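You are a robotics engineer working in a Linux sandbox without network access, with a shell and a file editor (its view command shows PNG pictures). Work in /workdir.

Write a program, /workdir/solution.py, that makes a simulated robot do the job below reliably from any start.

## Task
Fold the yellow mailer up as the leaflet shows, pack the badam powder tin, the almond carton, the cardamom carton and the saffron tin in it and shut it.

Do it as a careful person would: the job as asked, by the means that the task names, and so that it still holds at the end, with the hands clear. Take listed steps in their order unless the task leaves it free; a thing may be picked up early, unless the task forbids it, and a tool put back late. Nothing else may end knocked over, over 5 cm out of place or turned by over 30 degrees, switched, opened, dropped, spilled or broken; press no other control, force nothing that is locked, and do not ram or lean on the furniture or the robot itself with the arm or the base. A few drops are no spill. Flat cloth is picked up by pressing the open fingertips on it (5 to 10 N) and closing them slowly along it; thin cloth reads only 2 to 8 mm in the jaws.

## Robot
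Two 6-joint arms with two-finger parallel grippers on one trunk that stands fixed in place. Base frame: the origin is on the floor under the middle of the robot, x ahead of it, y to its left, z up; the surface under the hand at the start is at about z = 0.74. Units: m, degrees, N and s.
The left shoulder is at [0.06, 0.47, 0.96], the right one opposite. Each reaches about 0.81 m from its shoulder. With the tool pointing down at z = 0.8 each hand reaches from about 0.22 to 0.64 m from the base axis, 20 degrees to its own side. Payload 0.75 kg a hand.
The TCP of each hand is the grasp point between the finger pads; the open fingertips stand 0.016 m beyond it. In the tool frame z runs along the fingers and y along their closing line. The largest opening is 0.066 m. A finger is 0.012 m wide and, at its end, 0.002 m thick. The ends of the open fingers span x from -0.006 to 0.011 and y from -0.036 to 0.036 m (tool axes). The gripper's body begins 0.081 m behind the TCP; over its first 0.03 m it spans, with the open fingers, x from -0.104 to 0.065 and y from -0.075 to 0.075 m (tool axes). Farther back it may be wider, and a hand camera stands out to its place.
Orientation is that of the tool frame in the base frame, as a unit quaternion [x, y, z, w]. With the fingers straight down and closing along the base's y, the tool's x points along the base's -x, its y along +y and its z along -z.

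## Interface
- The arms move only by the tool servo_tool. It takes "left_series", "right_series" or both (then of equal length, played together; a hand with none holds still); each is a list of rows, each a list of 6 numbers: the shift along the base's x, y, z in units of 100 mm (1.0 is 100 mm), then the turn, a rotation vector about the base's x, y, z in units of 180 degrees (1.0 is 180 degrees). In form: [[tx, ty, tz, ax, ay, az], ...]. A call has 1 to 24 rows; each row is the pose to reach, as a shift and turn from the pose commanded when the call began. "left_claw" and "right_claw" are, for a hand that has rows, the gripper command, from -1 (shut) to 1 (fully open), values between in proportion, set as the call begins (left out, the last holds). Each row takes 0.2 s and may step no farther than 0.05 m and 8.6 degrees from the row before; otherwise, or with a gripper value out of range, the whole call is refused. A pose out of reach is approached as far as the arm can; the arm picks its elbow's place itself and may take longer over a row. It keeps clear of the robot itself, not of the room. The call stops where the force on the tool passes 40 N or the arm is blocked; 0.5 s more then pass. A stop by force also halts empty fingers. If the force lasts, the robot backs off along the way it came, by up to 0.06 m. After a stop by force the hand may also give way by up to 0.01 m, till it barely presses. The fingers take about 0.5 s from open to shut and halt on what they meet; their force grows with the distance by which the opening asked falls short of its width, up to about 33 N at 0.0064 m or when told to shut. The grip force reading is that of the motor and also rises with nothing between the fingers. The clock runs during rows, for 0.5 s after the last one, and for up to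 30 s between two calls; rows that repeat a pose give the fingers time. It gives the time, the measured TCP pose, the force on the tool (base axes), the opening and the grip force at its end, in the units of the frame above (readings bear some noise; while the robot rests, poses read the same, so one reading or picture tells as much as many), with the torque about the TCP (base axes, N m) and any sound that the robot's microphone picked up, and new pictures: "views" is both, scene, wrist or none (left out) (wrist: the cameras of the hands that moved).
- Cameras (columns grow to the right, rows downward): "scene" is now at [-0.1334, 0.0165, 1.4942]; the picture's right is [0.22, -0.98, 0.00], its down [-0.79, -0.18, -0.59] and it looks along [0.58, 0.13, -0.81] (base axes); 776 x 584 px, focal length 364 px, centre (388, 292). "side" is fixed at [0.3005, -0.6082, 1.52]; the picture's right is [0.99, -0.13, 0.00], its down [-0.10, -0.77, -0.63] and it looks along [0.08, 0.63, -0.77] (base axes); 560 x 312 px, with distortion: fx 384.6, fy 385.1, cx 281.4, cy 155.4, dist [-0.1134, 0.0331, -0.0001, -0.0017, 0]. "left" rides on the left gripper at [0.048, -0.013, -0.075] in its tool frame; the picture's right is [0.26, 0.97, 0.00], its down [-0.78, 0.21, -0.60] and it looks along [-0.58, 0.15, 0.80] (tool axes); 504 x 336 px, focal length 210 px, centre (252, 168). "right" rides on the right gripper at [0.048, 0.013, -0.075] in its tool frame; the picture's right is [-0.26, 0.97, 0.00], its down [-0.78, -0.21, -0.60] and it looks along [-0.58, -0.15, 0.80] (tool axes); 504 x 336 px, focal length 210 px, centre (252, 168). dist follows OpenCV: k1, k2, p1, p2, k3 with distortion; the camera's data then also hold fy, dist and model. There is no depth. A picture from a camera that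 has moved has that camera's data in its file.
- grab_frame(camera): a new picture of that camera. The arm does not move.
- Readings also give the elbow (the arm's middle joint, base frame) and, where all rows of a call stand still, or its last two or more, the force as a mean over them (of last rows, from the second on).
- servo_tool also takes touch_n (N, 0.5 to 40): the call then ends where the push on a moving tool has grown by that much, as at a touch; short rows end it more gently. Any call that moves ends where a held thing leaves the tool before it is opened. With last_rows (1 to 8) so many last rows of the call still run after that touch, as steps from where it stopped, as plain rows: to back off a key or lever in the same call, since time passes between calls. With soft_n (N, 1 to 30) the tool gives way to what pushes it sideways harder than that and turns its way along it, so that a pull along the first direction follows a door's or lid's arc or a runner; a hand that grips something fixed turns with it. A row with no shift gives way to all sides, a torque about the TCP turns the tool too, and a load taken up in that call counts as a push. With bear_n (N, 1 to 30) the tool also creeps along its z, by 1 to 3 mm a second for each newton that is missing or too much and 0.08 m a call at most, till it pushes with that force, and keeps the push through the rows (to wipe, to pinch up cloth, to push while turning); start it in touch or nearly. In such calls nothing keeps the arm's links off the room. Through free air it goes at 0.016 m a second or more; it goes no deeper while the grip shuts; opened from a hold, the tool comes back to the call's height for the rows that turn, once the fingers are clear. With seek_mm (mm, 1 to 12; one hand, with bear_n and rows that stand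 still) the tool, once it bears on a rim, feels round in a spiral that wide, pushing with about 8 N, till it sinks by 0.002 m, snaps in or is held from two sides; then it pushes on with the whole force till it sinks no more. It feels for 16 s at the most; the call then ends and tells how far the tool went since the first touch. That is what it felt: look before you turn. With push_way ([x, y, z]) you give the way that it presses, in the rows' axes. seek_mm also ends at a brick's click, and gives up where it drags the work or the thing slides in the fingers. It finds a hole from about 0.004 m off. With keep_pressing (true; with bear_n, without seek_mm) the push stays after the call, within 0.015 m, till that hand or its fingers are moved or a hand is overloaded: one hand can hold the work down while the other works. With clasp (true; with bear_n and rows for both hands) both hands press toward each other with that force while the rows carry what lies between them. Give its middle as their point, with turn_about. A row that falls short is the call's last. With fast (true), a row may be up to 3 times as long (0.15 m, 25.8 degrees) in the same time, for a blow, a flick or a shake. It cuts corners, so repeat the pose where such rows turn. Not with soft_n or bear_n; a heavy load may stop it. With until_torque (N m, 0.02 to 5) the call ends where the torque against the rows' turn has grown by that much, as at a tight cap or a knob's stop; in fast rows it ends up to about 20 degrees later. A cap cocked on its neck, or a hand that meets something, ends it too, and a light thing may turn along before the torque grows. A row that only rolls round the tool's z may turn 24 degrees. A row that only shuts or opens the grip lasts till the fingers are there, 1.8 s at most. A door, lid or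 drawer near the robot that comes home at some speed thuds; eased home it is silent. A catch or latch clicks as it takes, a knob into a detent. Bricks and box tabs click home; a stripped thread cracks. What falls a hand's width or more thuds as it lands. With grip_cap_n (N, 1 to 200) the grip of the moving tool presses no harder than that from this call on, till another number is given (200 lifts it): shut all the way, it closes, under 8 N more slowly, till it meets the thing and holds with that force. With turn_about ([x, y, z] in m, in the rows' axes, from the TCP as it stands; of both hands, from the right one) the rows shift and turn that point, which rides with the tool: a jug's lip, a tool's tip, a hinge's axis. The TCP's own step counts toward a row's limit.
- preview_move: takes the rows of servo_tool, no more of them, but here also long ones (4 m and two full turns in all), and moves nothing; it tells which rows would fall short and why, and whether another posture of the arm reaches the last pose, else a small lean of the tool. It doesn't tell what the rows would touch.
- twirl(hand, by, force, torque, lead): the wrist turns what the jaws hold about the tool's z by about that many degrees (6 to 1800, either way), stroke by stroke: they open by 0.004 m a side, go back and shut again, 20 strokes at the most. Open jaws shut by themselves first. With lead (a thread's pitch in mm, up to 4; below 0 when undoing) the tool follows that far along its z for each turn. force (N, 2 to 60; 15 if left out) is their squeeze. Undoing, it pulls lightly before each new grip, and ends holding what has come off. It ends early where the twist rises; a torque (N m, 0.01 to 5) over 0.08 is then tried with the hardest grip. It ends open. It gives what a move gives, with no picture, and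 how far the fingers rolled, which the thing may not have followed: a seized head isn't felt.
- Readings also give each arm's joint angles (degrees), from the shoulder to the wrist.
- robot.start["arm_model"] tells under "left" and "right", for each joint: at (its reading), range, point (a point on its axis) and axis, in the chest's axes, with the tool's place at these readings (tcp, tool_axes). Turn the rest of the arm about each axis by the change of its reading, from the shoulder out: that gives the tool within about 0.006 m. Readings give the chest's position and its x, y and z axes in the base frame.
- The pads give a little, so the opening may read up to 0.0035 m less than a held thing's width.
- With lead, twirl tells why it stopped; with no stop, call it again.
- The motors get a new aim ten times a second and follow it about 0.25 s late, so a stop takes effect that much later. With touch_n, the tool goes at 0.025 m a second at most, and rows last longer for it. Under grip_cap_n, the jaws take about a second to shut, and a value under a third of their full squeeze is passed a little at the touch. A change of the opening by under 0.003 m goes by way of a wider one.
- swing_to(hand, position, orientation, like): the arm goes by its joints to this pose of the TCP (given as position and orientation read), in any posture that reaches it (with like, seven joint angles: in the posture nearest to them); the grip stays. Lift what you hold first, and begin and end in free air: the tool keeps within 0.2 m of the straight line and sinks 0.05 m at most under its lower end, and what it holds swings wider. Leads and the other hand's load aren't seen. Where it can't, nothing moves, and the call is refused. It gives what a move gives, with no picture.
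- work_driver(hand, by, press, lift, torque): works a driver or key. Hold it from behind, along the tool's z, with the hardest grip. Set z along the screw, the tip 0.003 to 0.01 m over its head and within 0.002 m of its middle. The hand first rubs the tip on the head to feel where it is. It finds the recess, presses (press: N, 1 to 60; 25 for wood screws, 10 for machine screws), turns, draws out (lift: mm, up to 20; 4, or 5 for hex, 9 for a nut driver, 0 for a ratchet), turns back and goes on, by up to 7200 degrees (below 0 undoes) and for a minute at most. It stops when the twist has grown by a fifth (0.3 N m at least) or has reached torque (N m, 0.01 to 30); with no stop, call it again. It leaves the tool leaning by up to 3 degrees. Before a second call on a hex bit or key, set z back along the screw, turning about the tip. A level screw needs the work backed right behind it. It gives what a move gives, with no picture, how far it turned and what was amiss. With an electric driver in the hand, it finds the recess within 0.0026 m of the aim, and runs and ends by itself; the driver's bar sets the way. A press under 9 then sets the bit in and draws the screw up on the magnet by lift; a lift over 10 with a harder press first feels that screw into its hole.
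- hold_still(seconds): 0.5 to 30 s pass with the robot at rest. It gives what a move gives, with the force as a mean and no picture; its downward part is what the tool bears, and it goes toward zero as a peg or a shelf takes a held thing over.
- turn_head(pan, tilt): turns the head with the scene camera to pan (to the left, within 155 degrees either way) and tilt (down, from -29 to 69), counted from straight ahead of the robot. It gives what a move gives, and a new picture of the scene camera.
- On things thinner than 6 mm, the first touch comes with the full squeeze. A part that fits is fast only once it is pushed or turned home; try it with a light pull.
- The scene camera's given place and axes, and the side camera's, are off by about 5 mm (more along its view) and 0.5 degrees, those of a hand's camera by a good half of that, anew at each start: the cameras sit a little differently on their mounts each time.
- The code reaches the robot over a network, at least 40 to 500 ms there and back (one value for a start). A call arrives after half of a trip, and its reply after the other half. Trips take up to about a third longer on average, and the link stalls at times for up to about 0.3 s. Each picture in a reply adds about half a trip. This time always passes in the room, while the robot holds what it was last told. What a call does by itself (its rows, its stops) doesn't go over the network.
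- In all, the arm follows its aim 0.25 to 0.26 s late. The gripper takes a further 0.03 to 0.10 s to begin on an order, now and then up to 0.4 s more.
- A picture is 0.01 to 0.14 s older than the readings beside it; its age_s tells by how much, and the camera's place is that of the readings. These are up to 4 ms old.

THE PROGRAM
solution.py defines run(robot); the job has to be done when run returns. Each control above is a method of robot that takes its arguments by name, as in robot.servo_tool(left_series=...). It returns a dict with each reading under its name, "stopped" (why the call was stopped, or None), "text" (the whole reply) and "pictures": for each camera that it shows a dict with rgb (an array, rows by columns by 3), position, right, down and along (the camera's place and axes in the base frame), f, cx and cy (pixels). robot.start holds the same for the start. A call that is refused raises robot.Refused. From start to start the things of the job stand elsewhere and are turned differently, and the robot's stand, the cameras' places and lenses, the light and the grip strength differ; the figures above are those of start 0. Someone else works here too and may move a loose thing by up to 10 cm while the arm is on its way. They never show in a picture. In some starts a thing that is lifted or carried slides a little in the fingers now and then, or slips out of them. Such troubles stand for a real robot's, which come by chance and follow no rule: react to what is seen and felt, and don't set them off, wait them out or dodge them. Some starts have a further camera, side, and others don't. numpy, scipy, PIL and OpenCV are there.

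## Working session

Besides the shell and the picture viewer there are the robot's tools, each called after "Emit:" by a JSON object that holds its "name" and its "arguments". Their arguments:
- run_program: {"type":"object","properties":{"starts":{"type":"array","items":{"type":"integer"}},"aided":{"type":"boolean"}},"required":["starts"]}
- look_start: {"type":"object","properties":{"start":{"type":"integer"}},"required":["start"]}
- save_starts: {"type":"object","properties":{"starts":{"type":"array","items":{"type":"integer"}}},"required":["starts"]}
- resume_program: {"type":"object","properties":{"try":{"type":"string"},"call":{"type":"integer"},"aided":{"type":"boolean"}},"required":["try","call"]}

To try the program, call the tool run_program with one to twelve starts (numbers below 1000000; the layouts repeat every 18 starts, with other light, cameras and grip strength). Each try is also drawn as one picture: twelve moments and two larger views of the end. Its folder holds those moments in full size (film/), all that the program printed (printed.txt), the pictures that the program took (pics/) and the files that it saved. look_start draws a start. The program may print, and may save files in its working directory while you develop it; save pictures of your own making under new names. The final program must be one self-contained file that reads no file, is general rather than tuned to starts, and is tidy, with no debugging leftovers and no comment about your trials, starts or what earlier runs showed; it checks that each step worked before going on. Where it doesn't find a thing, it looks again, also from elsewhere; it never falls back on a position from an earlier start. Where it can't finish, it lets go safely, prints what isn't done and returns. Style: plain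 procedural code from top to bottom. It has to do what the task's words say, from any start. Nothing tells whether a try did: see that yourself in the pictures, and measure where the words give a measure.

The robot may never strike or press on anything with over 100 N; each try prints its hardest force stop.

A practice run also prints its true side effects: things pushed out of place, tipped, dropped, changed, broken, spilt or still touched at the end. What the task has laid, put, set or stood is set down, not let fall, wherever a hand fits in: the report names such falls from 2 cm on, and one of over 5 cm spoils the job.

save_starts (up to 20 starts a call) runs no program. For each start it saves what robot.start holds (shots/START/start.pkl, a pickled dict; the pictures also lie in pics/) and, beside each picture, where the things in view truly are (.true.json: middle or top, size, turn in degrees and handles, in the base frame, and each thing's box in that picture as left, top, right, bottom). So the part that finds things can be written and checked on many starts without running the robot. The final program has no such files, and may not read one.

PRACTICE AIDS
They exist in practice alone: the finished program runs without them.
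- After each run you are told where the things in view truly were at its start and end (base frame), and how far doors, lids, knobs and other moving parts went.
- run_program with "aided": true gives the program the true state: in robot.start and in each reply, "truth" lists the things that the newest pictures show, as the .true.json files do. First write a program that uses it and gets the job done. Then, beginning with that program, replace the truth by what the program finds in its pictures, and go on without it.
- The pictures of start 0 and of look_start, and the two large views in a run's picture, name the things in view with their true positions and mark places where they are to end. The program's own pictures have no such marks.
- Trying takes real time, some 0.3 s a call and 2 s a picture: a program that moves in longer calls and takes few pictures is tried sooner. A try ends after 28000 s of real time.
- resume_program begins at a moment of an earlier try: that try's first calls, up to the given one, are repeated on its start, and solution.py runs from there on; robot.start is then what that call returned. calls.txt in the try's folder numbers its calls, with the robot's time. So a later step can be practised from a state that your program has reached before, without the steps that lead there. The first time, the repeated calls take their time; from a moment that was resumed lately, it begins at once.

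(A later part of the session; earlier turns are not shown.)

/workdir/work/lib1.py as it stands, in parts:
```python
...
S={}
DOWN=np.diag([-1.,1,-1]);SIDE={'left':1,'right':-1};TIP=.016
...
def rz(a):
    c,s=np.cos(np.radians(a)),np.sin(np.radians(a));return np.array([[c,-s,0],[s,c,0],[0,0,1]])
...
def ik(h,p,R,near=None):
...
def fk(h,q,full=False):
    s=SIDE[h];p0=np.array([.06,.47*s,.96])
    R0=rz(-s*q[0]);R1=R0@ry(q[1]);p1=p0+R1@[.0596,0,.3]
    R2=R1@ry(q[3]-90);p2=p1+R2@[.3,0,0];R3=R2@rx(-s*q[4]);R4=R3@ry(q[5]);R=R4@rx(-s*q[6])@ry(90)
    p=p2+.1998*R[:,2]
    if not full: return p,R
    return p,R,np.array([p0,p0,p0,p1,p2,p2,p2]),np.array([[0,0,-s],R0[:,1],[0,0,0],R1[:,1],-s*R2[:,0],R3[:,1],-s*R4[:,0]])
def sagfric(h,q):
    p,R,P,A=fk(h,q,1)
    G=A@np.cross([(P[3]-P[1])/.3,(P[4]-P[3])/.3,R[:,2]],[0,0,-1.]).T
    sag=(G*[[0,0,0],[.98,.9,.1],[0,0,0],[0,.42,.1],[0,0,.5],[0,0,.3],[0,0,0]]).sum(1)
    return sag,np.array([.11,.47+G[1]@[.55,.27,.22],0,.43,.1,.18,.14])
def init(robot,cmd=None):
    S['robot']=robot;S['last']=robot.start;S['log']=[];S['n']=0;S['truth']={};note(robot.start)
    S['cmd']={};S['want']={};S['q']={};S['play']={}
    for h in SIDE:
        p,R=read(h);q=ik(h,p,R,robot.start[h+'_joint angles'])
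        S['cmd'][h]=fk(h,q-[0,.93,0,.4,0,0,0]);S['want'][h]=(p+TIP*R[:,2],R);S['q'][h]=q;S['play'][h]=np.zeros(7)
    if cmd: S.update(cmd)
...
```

```bash
cd /workdir; python3 - <<'E'
s=open('work/lib1.py').read()
head=s[:s.index('def init(')]
head+='''
def orient(x): return Rot.from_rotvec(np.radians([x[4],-x[3],0])).as_matrix()@rz(x[5])@DOWN
def pose(x):
    R=orient(x);return x[:3]/1000-TIP*R[:,2],R
def unpose(p,R,yaw=0):
    z=R[:,2];t=np.degrees(np.arccos(np.clip(-z[2],-1,1)));l=z[:2]/max(np.hypot(*z[:2]),1e-9)*t
    M=Rot.from_rotvec(np.radians([l[1],-l[0],0])).as_matrix().T@R@DOWN
    a=np.degrees(np.arctan2(M[1,0],M[0,0]))
    return np.r_[(p+TIP*z)*1000,l,(a-yaw+180)%360-180+yaw]
def init(robot,cmd=None):
    S['robot']=robot;S['last']=robot.start;S['log']=[];S['n']=0;S['truth']={}
    S['cmd']={};S['want']={};S['q']={};S['play']={}
    for h in SIDE:
        p,R=read(h);q=ik(h,p,R,robot.start[h+'_joint angles'])
        S['cmd'][h]=fk(h,q-[0,.93,0,.4,0,0,0]);S['want'][h]=unpose(p,R);S['q'][h]=q;S['play'][h]=np.zeros(7)
    if cmd: S.update(cmd)
    else: note(robot.start)
def note(r):
    for t in r.get('truth') or []: S['truth'][t['name'].replace('yellow mailer ','')]=dict(t,clock=r.get('clock'))
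def read(h):
    r=S['last'];return np.array(r[h+'_position']),Rot.from_quat(r[h+'_orientation']).as_matrix()
def tip(h): return unpose(*read(h),S['want'][h][5])
def logged(r):
    if 'clock' in r: S['last']=r
    S['n']+=1;note(r)
    for k in r:
        if not k.startswith(('left_','right_','chest','head','clock','stopped','text','pictures','truth','arm_model')) and 'joints allow' not in k: print(S['n'],k,r[k])
    S['log'].append(dict(state=pickle.loads(pickle.dumps({k:S[k] for k in('cmd','want','q','play','n')})),r={k:v for k,v in r.items() if k!='arm_model'}))
    if any('reach' in k for k in r): raise RuntimeError('short')
def move(step=30,turn=6,hold=0,views=None,**kw):
    T={h:kw.pop(h) for h in SIDE if h in kw}
    T={h:np.vstack([S['want'][h],w]) for h,w in T.items()}
    rows={h:[] for h in T}
    for i in range(1,max(map(len,T.values()))):
        seg={h:(w[min(i-1,len(w)-1)],w[min(i,len(w)-1)]) for h,w in T.items()}
        n=int(np.ceil(max(max(np.linalg.norm((b-a)[:3])/step,np.linalg.norm((b-a)[3:])/turn,.5) for a,b in seg.values())))
        for h,(a,b) in seg.items():
            for x in np.linspace(a,b,n+1)[1:]:
                q=ik(h,*pose(x),S['q'][h])
                if q is None or abs(q[4])>173 or abs(q[6])>173 or q[5]>125 or q[1]>70: raise RuntimeError(f'unreachable {h} {x} {q}')
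                S['play'][h]=np.clip(S['play'][h]+(q-S['q'][h])/.15,-1,1);S['q'][h]=q
                sag,f=sagfric(h,q);rows[h].append(fk(h,q-sag+.9*f*S['play'][h]))
    for h in T: S['want'][h]=T[h][-1];rows[h]+=rows[h][-1:]*hold
    n=len(rows[h]);m=int(np.ceil(n/np.ceil(n/24)))
    for j in range(0,n,m):
        a=dict(kw)
        for h in T:
            p0,R0=S['cmd'][h];part=rows[h][j:j+m]
            a[h+'_series']=[np.r_[(p-p0)*10,Rot.from_matrix(R@R0.T).as_rotvec()/np.pi].tolist() for p,R in part];S['cmd'][h]=part[-1]
        if views and j+m>=n:a['views']=views
        r=S['last']=S['robot'].servo_tool(**a)
        if r['stopped']:
            if 'touch_n' not in kw: print(S['n']+1,'STOPPED',r['stopped'][:95])
            for h in T:
                S['cmd'][h]=read(h);S['q'][h]=ik(h,*read(h),S['q'][h]);S['want'][h]=tip(h)
        logged(r)
        if r['stopped']: break
    return r
def save(): pickle.dump(S['log'],open('log.pkl','wb'))
def frame():
    t=S['truth']['yellow mailer'];S['c']=np.array([*t['centre'][:2],.74])*1000;S['yaw']=(t['yaw']+180)%180-90
def B(u,v,w,lu=0,lv=0,yaw=0): return np.r_[S['c']+rz(S['yaw'])@[u,v,w],(rz(S['yaw'])@[lu,lv,0])[:2],yaw+S['yaw']]
def inbox(p): return (p[:3]-S['c'])@rz(S['yaw'])
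def show(h,tag=''):
    r=S['last'];print(S['n'],tag,h[0],'want',inbox(S['want'][h]),'read',inbox(tip(h)),'F',r[h+'_wrist_force'],'w',r[h+'_gripper_width'])
def angles(tag=''):
    T=S['truth'];t=T['yellow mailer']
    print(' ',S['n'],tag,'box',*[round(v*1000) for v in t['centre']],round(t['yaw']+90),t['tilt'],' '.join(''.join(w[0] for w in n.split())+':%.0f'%t['now']+('?' if t['clock']!=S['last']['clock'] else '') for n,t in sorted(T.items()) if abs(t.get('now',0))>1.9))
def ang(n): return S['truth'][n]['now']
def resync(h):
    q=ik(h,*read(h),S['q'][h]);sag,f=sagfric(h,q);old=S['cmd'][h][0]
    S['cmd'][h]=(fk(h,q-sag+.9*f*S['play'][h])[0],S['cmd'][h][1]);d=(S['cmd'][h][0]-old)*1000
    S['want'][h]=S['want'][h]+np.r_[d,0,0,0];S['q'][h]=ik(h,*pose(S['want'][h]),q)
    S['log'][-1]['state']=pickle.loads(pickle.dumps({k:S[k] for k in('cmd','want','q','play','n')}))
    return d
def bear(h,n,**k): return move(**{h:S['want'][h]},bear_n=n,hold=2,push_way=[0,0,-1],**k)
def rel(h,*D,**k): return move(**{h:[S['want'][h]+np.r_[rz(S['yaw'])@np.array(d),0,0,0] for d in D]},**k)
def lift(h,d=30): rel(h,(0,0,d),step=15);resync(h)
def wait(t): logged(S['robot'].hold_still(seconds=t))
def look(c='scene'): logged(S['robot'].grab_frame(camera=c))
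def restore(robot,run,n):
    import glob
    L=pickle.load(open(glob.glob(f'/workdir/runs/{run}*/log.pkl')[0],'rb'));init(robot,[l for l in L if l['state']['n']==n][0]['state'])
    for l in L:
        if l['state']['n']<=n: note(l['r']);S['log'].append(dict(state=l['state'],r={k:v for k,v in l['r'].items() if k!='pictures'}))
def run(robot):
    try: main(robot)
    except RuntimeError as e: print('ERR',e)
    finally: save()
'''
open('work/lib2.py','w').write(head)
E
cat work/lib2.py > solution.py; cat >> solution.py <<'E'
def main(robot):
    init(robot);frame();E='right front ear'
    move(left=[B(-20,50,100,15,-25,-60),B(-20,50,10,15,-25,-60)],right=B(-60,-200,100,0,20,0),left_claw=-1,right_claw=-1,views='both')
    bear('left',12,keep_pressing=True);frame()
    A=(0,25,0);U=-82
    for k in range(3):
        frame()
        move(right=[B(U,-175,70,*A),B(U,-175,12,*A)],views='wrist')
        rel('right',(0,0,-25),step=2,touch_n=6);z=inbox(tip('right'))[2]
        move(right=B(U,-161,z,*A),step=2,bear_n=4,push_way=[0,0,-1]);show('right');angles()
        v=inbox(tip('right'))[1]
        move(right=[B(U,v+61-55*np.cos(a),z+55*np.sin(a),*A) for a in np.radians(np.arange(10,61,10))]);show('right');angles()
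        rel('right',(0,-30,20));angles();print(resync('right'))
        if ang(E)>15:break
    else: return
    def P(a,r,off): 
        a=np.radians(a);return B(U,-104.8-r*np.cos(a)-off*np.sin(a),1.5+z+r*np.sin(a)-off*np.cos(a),*A)
    for end,w in((90,0),(90,0),(90,10),(120,0),(150,0),(165,0),(178,0),(178,5)):
        frame();a0=ang(E)
        move(right=[P(a0+20,85,0),P(a0-12,80,0),P(a0-12,57,2)]+[P(a,57-7*min(1,a/90),4) for a in np.linspace(a0,end,10)]);a=ang(E)
        if w: wait(w)
        b=ang(E);rel('right',(0,0,70 if end>130 else 35));c=ang(E);wait(3);print('end',end,a,b,'->',c,ang(E))
    for end in (60,30,10):
        frame();a0=ang(E)
        move(right=[P(a0+20,85,0),P(a0+20,50,0)]+[P(a,50,-4) for a in np.linspace(a0,end,6)]);a=ang(E)
        rel('right',(0,30,70));c=ang(E);wait(3);print('back',end,a,'->',c,ang(E))
    angles()
E
```

```text
(no output)
```

Emit:
{"name": "run_program", "arguments": {"starts": [1], "aided": true}}

```text
start 1: the program ran to its end; ended at 28 s after 17 calls; force stops 2, the hardest at 51 N; side effects: gift box is still touched; picture: runs/013_start1/film.png
truly, at the start (base frame, m): yellow mailer middle [0.33, -0.029, 0.741], turned -90.0 degrees; badam powder tin middle [0.447, 0.238, 0.753], turned -17.0 degrees; yellow mailer inside top [0.334, -0.029, 0.743], turned -90.0 degrees; almond carton middle [0.295, 0.334, 0.75], turned -36.0 degrees; cardamom carton middle [0.445, -0.321, 0.749], turned 63.0 degrees; saffron tin middle [0.508, -0.227, 0.748], turned -90.0 degrees; yellow mailer left inner wall middle [0.331, 0.18, 0.741], turned to 0.0 degrees (shut 90.0, open 0.0); yellow mailer left wall top middle [0.331, 0.146, 0.741], turned to 0.0 degrees (shut 90.0, open 0.0); yellow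 mailer left outer wall middle [0.331, 0.111, 0.741], turned to 0.0 degrees (shut 90.0, open 0.0); yellow mailer left back ear middle [0.428, 0.105, 0.741], turned to 0.0 degrees (shut 90.0, open 0.0); yellow mailer right outer wall middle [0.33, -0.169, 0.741], turned to 0.0 degrees (shut 90.0, open 0.0); yellow mailer right wall top middle [0.33, -0.204, 0.741], turned to 0.0 degrees (shut 90.0, open 0.0); yellow mailer left front ear middle [0.234, 0.106, 0.741], turned to -0.0 degrees (shut 90.0, open 0.0); yellow mailer right front ear middle [0.233, -0.164, 0.741], turned to -0.0 degrees (shut 90.0, open 0.0); yellow mailer left lid wing middle [0.527, 0.091, 0.741], turned to 0.0 degrees (shut 90.0, open 0.0); yellow mailer right inner wall middle [0.33, -0.238, 0.741], turned to 0.0 degrees (shut 90.0, open 0.0)
truly, at the end (base frame, m): yellow mailer middle [0.334, -0.035, 0.741], turned -90.0 degrees; badam powder tin middle [0.447, 0.238, 0.753], turned -17.0 degrees; yellow mailer inside top [0.338, -0.035, 0.743], turned -90.0 degrees; almond carton middle [0.295, 0.334, 0.75], turned -36.0 degrees; cardamom carton middle [0.445, -0.321, 0.749], turned 63.0 degrees; saffron tin middle [0.508, -0.227, 0.748], turned -90.0 degrees; yellow mailer left outer wall middle [0.335, 0.105, 0.742], turned to 0.0 degrees (shut 90.0, open 0.0); yellow mailer right front ear middle [0.237, -0.169, 0.742], turned to 0.8 degrees (shut 90.0, open 0.0); yellow mailer left front ear middle [0.238, 0.1, 0.742], turned to 0.0 degrees (shut 90.0, open 0.0); yellow mailer front wall middle [0.237, -0.035, 0.742], turned to 0.1 degrees (shut 90.0, open 0.0); yellow mailer left wall top middle [0.335, 0.14, 0.742], turned to -0.0 degrees (shut 90.0, open 0.0); yellow mailer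 right wall top middle [0.334, -0.21, 0.742], turned to -0.0 degrees (shut 90.0, open 0.0); yellow mailer right outer wall middle [0.334, -0.175, 0.742], turned to 0.1 degrees (shut 90.0, open 0.0); yellow mailer right inner wall middle [0.334, -0.244, 0.742], turned to -0.0 degrees (shut 90.0, open 0.0); yellow mailer left back ear middle [0.432, 0.1, 0.742], turned to 0.0 degrees (shut 90.0, open 0.0); yellow mailer back wall middle [0.433, -0.035, 0.741], turned to -0.0 degrees (shut 90.0, open 0.0)
truly, parts that move: yellow mailer left inner wall turns from 90 (shut) to 0 (open) degrees: 0 at the start, 0 to 0 on the way, 0 at the end; yellow mailer left wall top turns from 90 (shut) to 0 (open) degrees: 0 at the start, 0 to 0 on the way, -0 at the end; yellow mailer left outer wall turns from 90 (shut) to 0 (open) degrees: 0 at the start, 0 to 0 on the way, 0 at the end; yellow mailer left back ear turns from 90 (shut) to 0 (open) degrees: 0 at the start, 0 to 0 on the way, 0 at the end; yellow mailer right outer wall turns from 90 (shut) to 0 (open) degrees: 0 at the start, 0 to 0.1 on the way, 0.1 at the end; yellow mailer right wall top turns from 90 (shut) to 0 (open) degrees: 0 at the start, 0 to 0 on the way, -0 at the end; yellow mailer left front ear turns from 90 (shut) to 0 (open) degrees: -0 at the start, -0 to -0 on the way, 0 at the end; yellow mailer right front ear turns from 90 (shut) to 0 (open) degrees: -0 at the start, -0 to 0.9 on the way, 0.8 at the end
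5  r want [ -82.  -161.     2.6] read [ -81.6 -165.5    3.5] F [-4.9, -14.1, 6.6] w 0.0
  5  box 334 -34 741 0 0 
6  r want [ -82.  -132.    50.3] read [ -80.1 -131.3   55.2] F [-2.1, -1.3, -7.3] w 0.0
  6  box 334 -34 741 0 0 
  7  box 334 -34 741 0 0 
[1.3 2.6 4.5]
10 STOPPED stopped in row 7 (right hand): the force on the tool passed its limit at 40 N (the readings are
10 stops so far 1, the hardest at 40 N
10  r want [ -80.3 -171.4    3.2] read [ -80.3 -171.4    3.2] F [-0.7, -2.3, 6.8] w 0.0
  10  box 334 -35 741 0 0 
11 stops so far 1, the hardest at 40 N
11  r want [ -82.  -137.9   50.9] read [ -80.5 -136.4   54.4] F [-1.5, -1.2, -7.3] w 0.0
  11  box 334 -35 741 0 0 
12 stops so far 1, the hardest at 40 N
  12  box 334 -35 741 0 0 
[1.  3.3 4.8]
13 stops so far 1, the hardest at 40 N
14 stops so far 1, the hardest at 40 N
15 STOPPED stopped in row 6 (right hand): the force on the tool passed its limit at 51 N (the readings are
15 stops so far 2, the hardest at 51 N
15  r want [ -81.7 -173.4    3. ] read [ -81.7 -173.4    3. ] F [-2.4, -1.5, 5.0] w 0.0
  15  box 334 -35 741 0 0 
16 stops so far 2, the hardest at 51 N
16  r want [ -82.  -139.9   51. ] read [ -78.5 -139.1   55.9] F [-2.1, -1.2, -6.8] w 0.0
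  16  box 334 -35 741 0 0 
17 stops so far 2, the hardest at 51 N
  17  box 334 -35 741 0 0 
[2.6 3.8 5.9]
```

```bash
cd /workdir; sed -i "s/'truth','arm_model')) and/'truth','arm_model','stops so')) and/" work/lib2.py
cat work/lib2.py > solution.py; cat >> solution.py <<'E'
def main(robot):
    init(robot);frame();E='right front ear'
    move(left=[B(-20,70,100,15,-25,-60),B(-20,70,10,15,-25,-60)],right=B(-60,-200,100,0,20,0),left_claw=-1,right_claw=1,views='both')
    bear('left',12,keep_pressing=True);frame();U=-82
    for tilt,cap,dz in((10,3,0),(10,3,-1.5),(10,6,-1.5),(10,1.5,-1),(6,3,-1),(20,3,-2)):
        frame();A=(0,tilt,0);t=np.radians(tilt);V=-166-5+33*np.cos(t);Z=33*np.sin(t)
        move(right=[B(U,V,Z+30,*A),B(U,V,Z+10,*A)],right_claw=1,grip_cap_n=200)
        rel('right',(0,0,-25),step=2,touch_n=6,views='wrist');show('right',f'--- {tilt} {cap} {dz} Z {Z:.1f}')
        rel('right',(0,0,dz),step=.3,hold=4,right_claw=-1,grip_cap_n=cap,views='wrist');show('right');angles()
        rel('right',(0,0,9),step=3);show('right');a=ang(E);wait(3);print(a,ang(E),S['last']['right_gripper_width'])
        rel('right',(0,0,0),hold=3,right_claw=1,grip_cap_n=200)
E
```

```text
(no output)
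```

Emit:
{"name": "run_program", "arguments": {"starts": [1], "aided": true}}

```text
start 1: the program ran to its end; ended at 84 s after 38 calls; force stops 0; side effects: gift box is still touched; picture: runs/014_start1/film.png
truly, at the start (base frame, m): yellow mailer middle [0.33, -0.029, 0.741], turned -90.0 degrees; badam powder tin middle [0.447, 0.238, 0.753], turned -17.0 degrees; yellow mailer inside top [0.334, -0.029, 0.743], turned -90.0 degrees; almond carton middle [0.295, 0.334, 0.75], turned -36.0 degrees; cardamom carton middle [0.445, -0.321, 0.749], turned 63.0 degrees; saffron tin middle [0.508, -0.227, 0.748], turned -90.0 degrees; yellow mailer left inner wall middle [0.331, 0.18, 0.741], turned to 0.0 degrees (shut 90.0, open 0.0); yellow mailer left wall top middle [0.331, 0.146, 0.741], turned to 0.0 degrees (shut 90.0, open 0.0); yellow mailer left outer wall middle [0.331, 0.111, 0.741], turned to 0.0 degrees (shut 90.0, open 0.0); yellow mailer left back ear middle [0.428, 0.105, 0.741], turned to 0.0 degrees (shut 90.0, open 0.0); yellow mailer right outer wall middle [0.33, -0.169, 0.741], turned to 0.0 degrees (shut 90.0, open 0.0); yellow mailer right wall top middle [0.33, -0.204, 0.741], turned to 0.0 degrees (shut 90.0, open 0.0); yellow mailer left front ear middle [0.234, 0.106, 0.741], turned to -0.0 degrees (shut 90.0, open 0.0); yellow mailer right front ear middle [0.233, -0.164, 0.741], turned to -0.0 degrees (shut 90.0, open 0.0); yellow mailer left lid wing middle [0.527, 0.091, 0.741], turned to 0.0 degrees (shut 90.0, open 0.0); yellow mailer right inner wall middle [0.33, -0.238, 0.741], turned to 0.0 degrees (shut 90.0, open 0.0)
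truly, at the end (base frame, m): yellow mailer middle [0.335, -0.035, 0.741], turned -90.0 degrees; badam powder tin middle [0.447, 0.238, 0.753], turned -17.0 degrees; yellow mailer inside top [0.339, -0.035, 0.743], turned -90.0 degrees; almond carton middle [0.295, 0.334, 0.75], turned -36.0 degrees; cardamom carton middle [0.445, -0.321, 0.749], turned 63.0 degrees; saffron tin middle [0.508, -0.227, 0.748], turned -90.0 degrees; yellow mailer right front ear middle [0.238, -0.169, 0.742], turned to -0.0 degrees (shut 90.0, open 0.0); yellow mailer left outer wall middle [0.335, 0.105, 0.742], turned to 0.0 degrees (shut 90.0, open 0.0); yellow mailer right outer wall middle [0.334, -0.175, 0.742], turned to 0.0 degrees (shut 90.0, open 0.0); yellow mailer left wall top middle [0.335, 0.14, 0.742], turned to -0.0 degrees (shut 90.0, open 0.0); yellow mailer left front ear middle [0.238, 0.1, 0.742], turned to 0.0 degrees (shut 90.0, open 0.0); yellow mailer right wall top middle [0.334, -0.21, 0.742], turned to 0.0 degrees (shut 90.0, open 0.0); yellow mailer right inner wall middle [0.334, -0.244, 0.742], turned to 0.0 degrees (shut 90.0, open 0.0); yellow mailer front wall middle [0.237, -0.035, 0.742], turned to 0.2 degrees (shut 90.0, open 0.0); yellow mailer left inner wall middle [0.335, 0.174, 0.742], turned to -0.0 degrees (shut 90.0, open 0.0); yellow mailer left back ear middle [0.432, 0.1, 0.742], turned to 0.0 degrees (shut 90.0, open 0.0)
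truly, parts that move: yellow mailer left inner wall turns from 90 (shut) to 0 (open) degrees: 0 at the start, 0 to 0 on the way, -0 at the end; yellow mailer left wall top turns from 90 (shut) to 0 (open) degrees: 0 at the start, 0 to 0 on the way, -0 at the end; yellow mailer left outer wall turns from 90 (shut) to 0 (open) degrees: 0 at the start, 0 to 0 on the way, 0 at the end; yellow mailer left back ear turns from 90 (shut) to 0 (open) degrees: 0 at the start, 0 to 0 on the way, 0 at the end; yellow mailer right outer wall turns from 90 (shut) to 0 (open) degrees: 0 at the start, 0 to 0.1 on the way, 0 at the end; yellow mailer right wall top turns from 90 (shut) to 0 (open) degrees: 0 at the start, 0 to 0 on the way, 0 at the end; yellow mailer left front ear turns from 90 (shut) to 0 (open) degrees: -0 at the start, -0 to -0 on the way, 0 at the end; yellow mailer right front ear turns from 90 (shut) to 0 (open) degrees: -0 at the start, -0.1 to 9.4 on the way, -0 at the end
4 --- 10 3 0 Z 5.7 r want [ -84.5 -143.     7.7] read [ -84.5 -143.     7.7] F [-0.6, -4.0, 2.4] w 0.0659
5  r want [ -84.5 -143.     7.7] read [ -84.9 -144.7    7.6] F [-5.0, -11.5, 1.1] w 0.0611
  5  box 333 -33 741 0 0 
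6  r want [ -84.5 -143.    16.7] read [ -84.9 -143.8   16.8] F [0.4, -5.2, -9.2] w 0.0615
8.8 9.4 0.0616
10 --- 10 3 -1.5 Z 5.7 r want [ -82.2 -135.     8.5] read [ -82.2 -135.     8.5] F [-2.5, -2.8, 2.6] w 0.0654
11  r want [ -82.2 -135.     7. ] read [ -82.1 -134.7    8.7] F [0.3, -0.6, 0.7] w 0.0323
  11  box 334 -33 741 0 0 
12  r want [ -82.2 -135.    16. ] read [ -81.8 -133.4   20.5] F [1.7, 2.4, -7.4] w 0.0074
-0.0 -0.0 0.0
16 --- 10 6 -1.5 Z 5.7 r want [ -79.4 -136.5    8.7] read [ -79.4 -136.5    8.7] F [-2.2, -2.9, 3.2] w 0.0654
17  r want [ -79.4 -136.5    7.2] read [ -78.2 -135.6    8.9] F [0.4, 1.8, 0.7] w 0.0319
  17  box 334 -34 741 0 0 
18  r want [ -79.4 -136.5   16.2] read [ -76.  -133.6   21.2] F [4.1, 3.3, -8.3] w 0.0148
-0.0 -0.0 0.0001
22 --- 10 1.5 -1 Z 5.7 r want [ -80.7 -136.9    8.7] read [ -80.7 -136.9    8.7] F [-1.3, -1.8, -1.5] w 0.066
23  r want [ -80.7 -136.9    7.7] read [ -80.5 -136.2    9.1] F [1.0, 2.6, -0.5] w 0.015
  23  box 334 -34 741 0 0 
24  r want [ -80.7 -136.9   16.7] read [ -78.5 -134.9   21.7] F [3.1, 3.2, -7.7] w 0.0002
-0.0 -0.0 0.0002
28 --- 6 3 -1 Z 3.4 r want [ -82.7 -139.2    6.7] read [ -82.7 -139.2    6.7] F [-1.6, -2.2, 0.7] w 0.0657
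29  r want [ -82.7 -139.2    5.7] read [ -83.5 -137.7    7.1] F [-1.7, -1.3, 0.4] w 0.0326
  29  box 334 -35 741 0 0 
30  r want [ -82.7 -139.2   14.7] read [ -81.7 -135.7   20.7] F [1.3, 2.0, -9.2] w 0.0147
-0.0 -0.0 0.0001
34 --- 20 3 -2 Z 11.3 r want [ -81.2 -138.2   14.1] read [ -81.2 -138.2   14.1] F [-1.9, 0.6, -1.2] w 0.0657
35  r want [ -81.2 -138.2   12.1] read [ -80.9 -139.6   13.8] F [-5.1, -8.6, 4.6] w 0.0612
  35  box 335 -35 741 0 0 
36  r want [ -81.2 -138.2   21.1] read [ -80.7 -139.5   22.3] F [0.4, -2.5, -8.1] w 0.0611
8.3 8.9 0.0614
```

```bash
cd /workdir
cat work/lib2.py > solution.py; cat >> solution.py <<'E'
def main(robot):
    init(robot);frame();E='right front ear'
    move(left=[B(-20,90,100,15,-30,-60),B(-20,90,10,15,-30,-60)],right=B(-60,-200,100,0,20,0),left_claw=-1,right_claw=1,views='both')
    bear('left',12,keep_pressing=True);frame();U=-90
    tilt=12;A=(0,tilt,0);t=np.radians(tilt);V=-166-11+33*np.cos(t);Z=33*np.sin(t)
    move(right=[B(U,V,Z+30,*A),B(U,V,Z+10,*A)],right_claw=1,grip_cap_n=200)
    rel('right',(0,0,-25),step=2,touch_n=6,views='wrist')
    rel('right',(0,0,-1),step=.3,hold=4,right_claw=-1,grip_cap_n=3);show('right');angles()
    for d in ((0,0,15),(0,3,15),(0,8,12),(0,8,8)):
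        rel('right',d,step=5);show('right');angles()
    rel('right',(0,-15,30),right_claw=1,grip_cap_n=200);angles();print(resync('right'))
    rel('right',(0,0,10),right_claw=-1)
    A=(0,25,0);z=3
    def P(a,r,off): 
        a=np.radians(a);return B(U,-107-r*np.cos(a)-off*np.sin(a),1.5+z+r*np.sin(a)-off*np.cos(a),*A)
    for end,w in((90,0),(90,0),(90,10),(120,0),(150,0),(165,0),(178,0),(178,5)):
        frame();a0=ang(E)
        move(right=[P(a0+20,85,0),P(a0-12,80,0),P(a0-12,57,2)]+[P(a,57-7*min(1,a/90),4) for a in np.linspace(a0,end,10)]);a=ang(E)
        if w: wait(w)
        b=ang(E);rel('right',(0,0,70 if end>130 else 35));c=ang(E);wait(3);print('end',end,a,b,'->',c,ang(E))
    for end in (60,30,10):
        frame();a0=ang(E)
        move(right=[P(a0+20,85,0),P(a0+20,50,0)]+[P(a,50,-4) for a in np.linspace(a0,end,6)]);a=ang(E)
        rel('right',(0,30,70));c=ang(E);wait(3);print('back',end,a,'->',c,ang(E))
    wait(30);angles()
E
```

```text
(no output)
```

Emit:
{"name": "run_program", "arguments": {"starts": [1], "aided": true}}

```text
start 1: the program ran to its end; ended at 21 s after 12 calls; force stops 0; side effects: gift box is still touched; picture: runs/015_start1/film.png
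truly, at the start (base frame, m): yellow mailer middle [0.33, -0.029, 0.741], turned -90.0 degrees; badam powder tin middle [0.447, 0.238, 0.753], turned -17.0 degrees; yellow mailer inside top [0.334, -0.029, 0.743], turned -90.0 degrees; almond carton middle [0.295, 0.334, 0.75], turned -36.0 degrees; cardamom carton middle [0.445, -0.321, 0.749], turned 63.0 degrees; saffron tin middle [0.508, -0.227, 0.748], turned -90.0 degrees; yellow mailer left inner wall middle [0.331, 0.18, 0.741], turned to 0.0 degrees (shut 90.0, open 0.0); yellow mailer left wall top middle [0.331, 0.146, 0.741], turned to 0.0 degrees (shut 90.0, open 0.0); yellow mailer left outer wall middle [0.331, 0.111, 0.741], turned to 0.0 degrees (shut 90.0, open 0.0); yellow mailer left back ear middle [0.428, 0.105, 0.741], turned to 0.0 degrees (shut 90.0, open 0.0); yellow mailer right outer wall middle [0.33, -0.169, 0.741], turned to 0.0 degrees (shut 90.0, open 0.0); yellow mailer right wall top middle [0.33, -0.204, 0.741], turned to 0.0 degrees (shut 90.0, open 0.0); yellow mailer left front ear middle [0.234, 0.106, 0.741], turned to -0.0 degrees (shut 90.0, open 0.0); yellow mailer right front ear middle [0.233, -0.164, 0.741], turned to -0.0 degrees (shut 90.0, open 0.0); yellow mailer left lid wing middle [0.527, 0.091, 0.741], turned to 0.0 degrees (shut 90.0, open 0.0); yellow mailer right inner wall middle [0.33, -0.238, 0.741], turned to 0.0 degrees (shut 90.0, open 0.0)
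truly, at the end (base frame, m): yellow mailer middle [0.333, -0.033, 0.741], turned -91.0 degrees; badam powder tin middle [0.447, 0.238, 0.753], turned -17.0 degrees; yellow mailer inside top [0.337, -0.033, 0.743], turned -91.0 degrees; almond carton middle [0.295, 0.334, 0.75], turned -36.0 degrees; cardamom carton middle [0.445, -0.321, 0.749], turned 63.0 degrees; saffron tin middle [0.508, -0.227, 0.748], turned -90.0 degrees; yellow mailer left outer wall middle [0.335, 0.107, 0.742], turned to 0.0 degrees (shut 90.0, open 0.0); yellow mailer right front ear middle [0.235, -0.167, 0.742], turned to 0.2 degrees (shut 90.0, open 0.0); yellow mailer left wall top middle [0.335, 0.142, 0.742], turned to -0.0 degrees (shut 90.0, open 0.0); yellow mailer left front ear middle [0.238, 0.103, 0.742], turned to 0.0 degrees (shut 90.0, open 0.0); yellow mailer right inner wall middle [0.331, -0.242, 0.742], turned to -0.0 degrees (shut 90.0, open 0.0); yellow mailer right wall top middle [0.331, -0.208, 0.742], turned to -0.0 degrees (shut 90.0, open 0.0); yellow mailer right outer wall middle [0.331, -0.173, 0.742], turned to 0.0 degrees (shut 90.0, open 0.0); yellow mailer left inner wall middle [0.335, 0.176, 0.742], turned to -0.0 degrees (shut 90.0, open 0.0); yellow mailer left back ear middle [0.431, 0.1, 0.742], turned to 0.1 degrees (shut 90.0, open 0.0); yellow mailer front wall middle [0.235, -0.032, 0.742], turned to 0.1 degrees (shut 90.0, open 0.0)
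truly, parts that move: yellow mailer left inner wall turns from 90 (shut) to 0 (open) degrees: 0 at the start, 0 to 0 on the way, -0 at the end; yellow mailer left wall top turns from 90 (shut) to 0 (open) degrees: 0 at the start, 0 to 0 on the way, -0 at the end; yellow mailer left outer wall turns from 90 (shut) to 0 (open) degrees: 0 at the start, 0 to 0 on the way, 0 at the end; yellow mailer left back ear turns from 90 (shut) to 0 (open) degrees: 0 at the start, 0 to 0.1 on the way, 0.1 at the end; yellow mailer right outer wall turns from 90 (shut) to 0 (open) degrees: 0 at the start, 0 to 0 on the way, 0 at the end; yellow mailer right wall top turns from 90 (shut) to 0 (open) degrees: 0 at the start, 0 to 0 on the way, -0 at the end; yellow mailer left front ear turns from 90 (shut) to 0 (open) degrees: -0 at the start, -0 to -0 on the way, 0 at the end; yellow mailer right front ear turns from 90 (shut) to 0 (open) degrees: -0 at the start, -0 to 0.3 on the way, 0.2 at the end
5  r want [ -92.  -147.9    5.6] read [ -92.5 -149.3    6.7] F [0.8, -4.4, 2.4] w 0.0521
  5  box 333 -33 741 -1 0 
6  r want [ -92.  -147.9   20.6] read [ -92.8 -145.9   24.2] F [-1.0, 0.0, -7.1] w 0.0316
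  6  box 333 -33 741 -1 0 
7  r want [ -92.  -144.9   35.6] read [ -89.8 -140.5   41.3] F [0.6, 0.1, -7.5] w 0.0001
  7  box 333 -33 741 -1 0 
8  r want [ -92.  -136.9   47.6] read [ -90.5 -133.3   52. ] F [-1.3, -3.2, -8.1] w 0.0001
  8  box 333 -33 741 -1 0 
9  r want [ -92.  -128.9   55.6] read [ -90.5 -125.5   60.3] F [-0.8, -2.7, -8.3] w 0.0001
  9  box 333 -33 741 -1 0 
  10  box 333 -33 741 -1 0 
[0.7 4.3 5.5]
12 right hand out of reach, approached as far as the arm can row 5 (row 5: the arm would meet the robot's body; short by 0.017 m and 0.0 degrees)
ERR short
```

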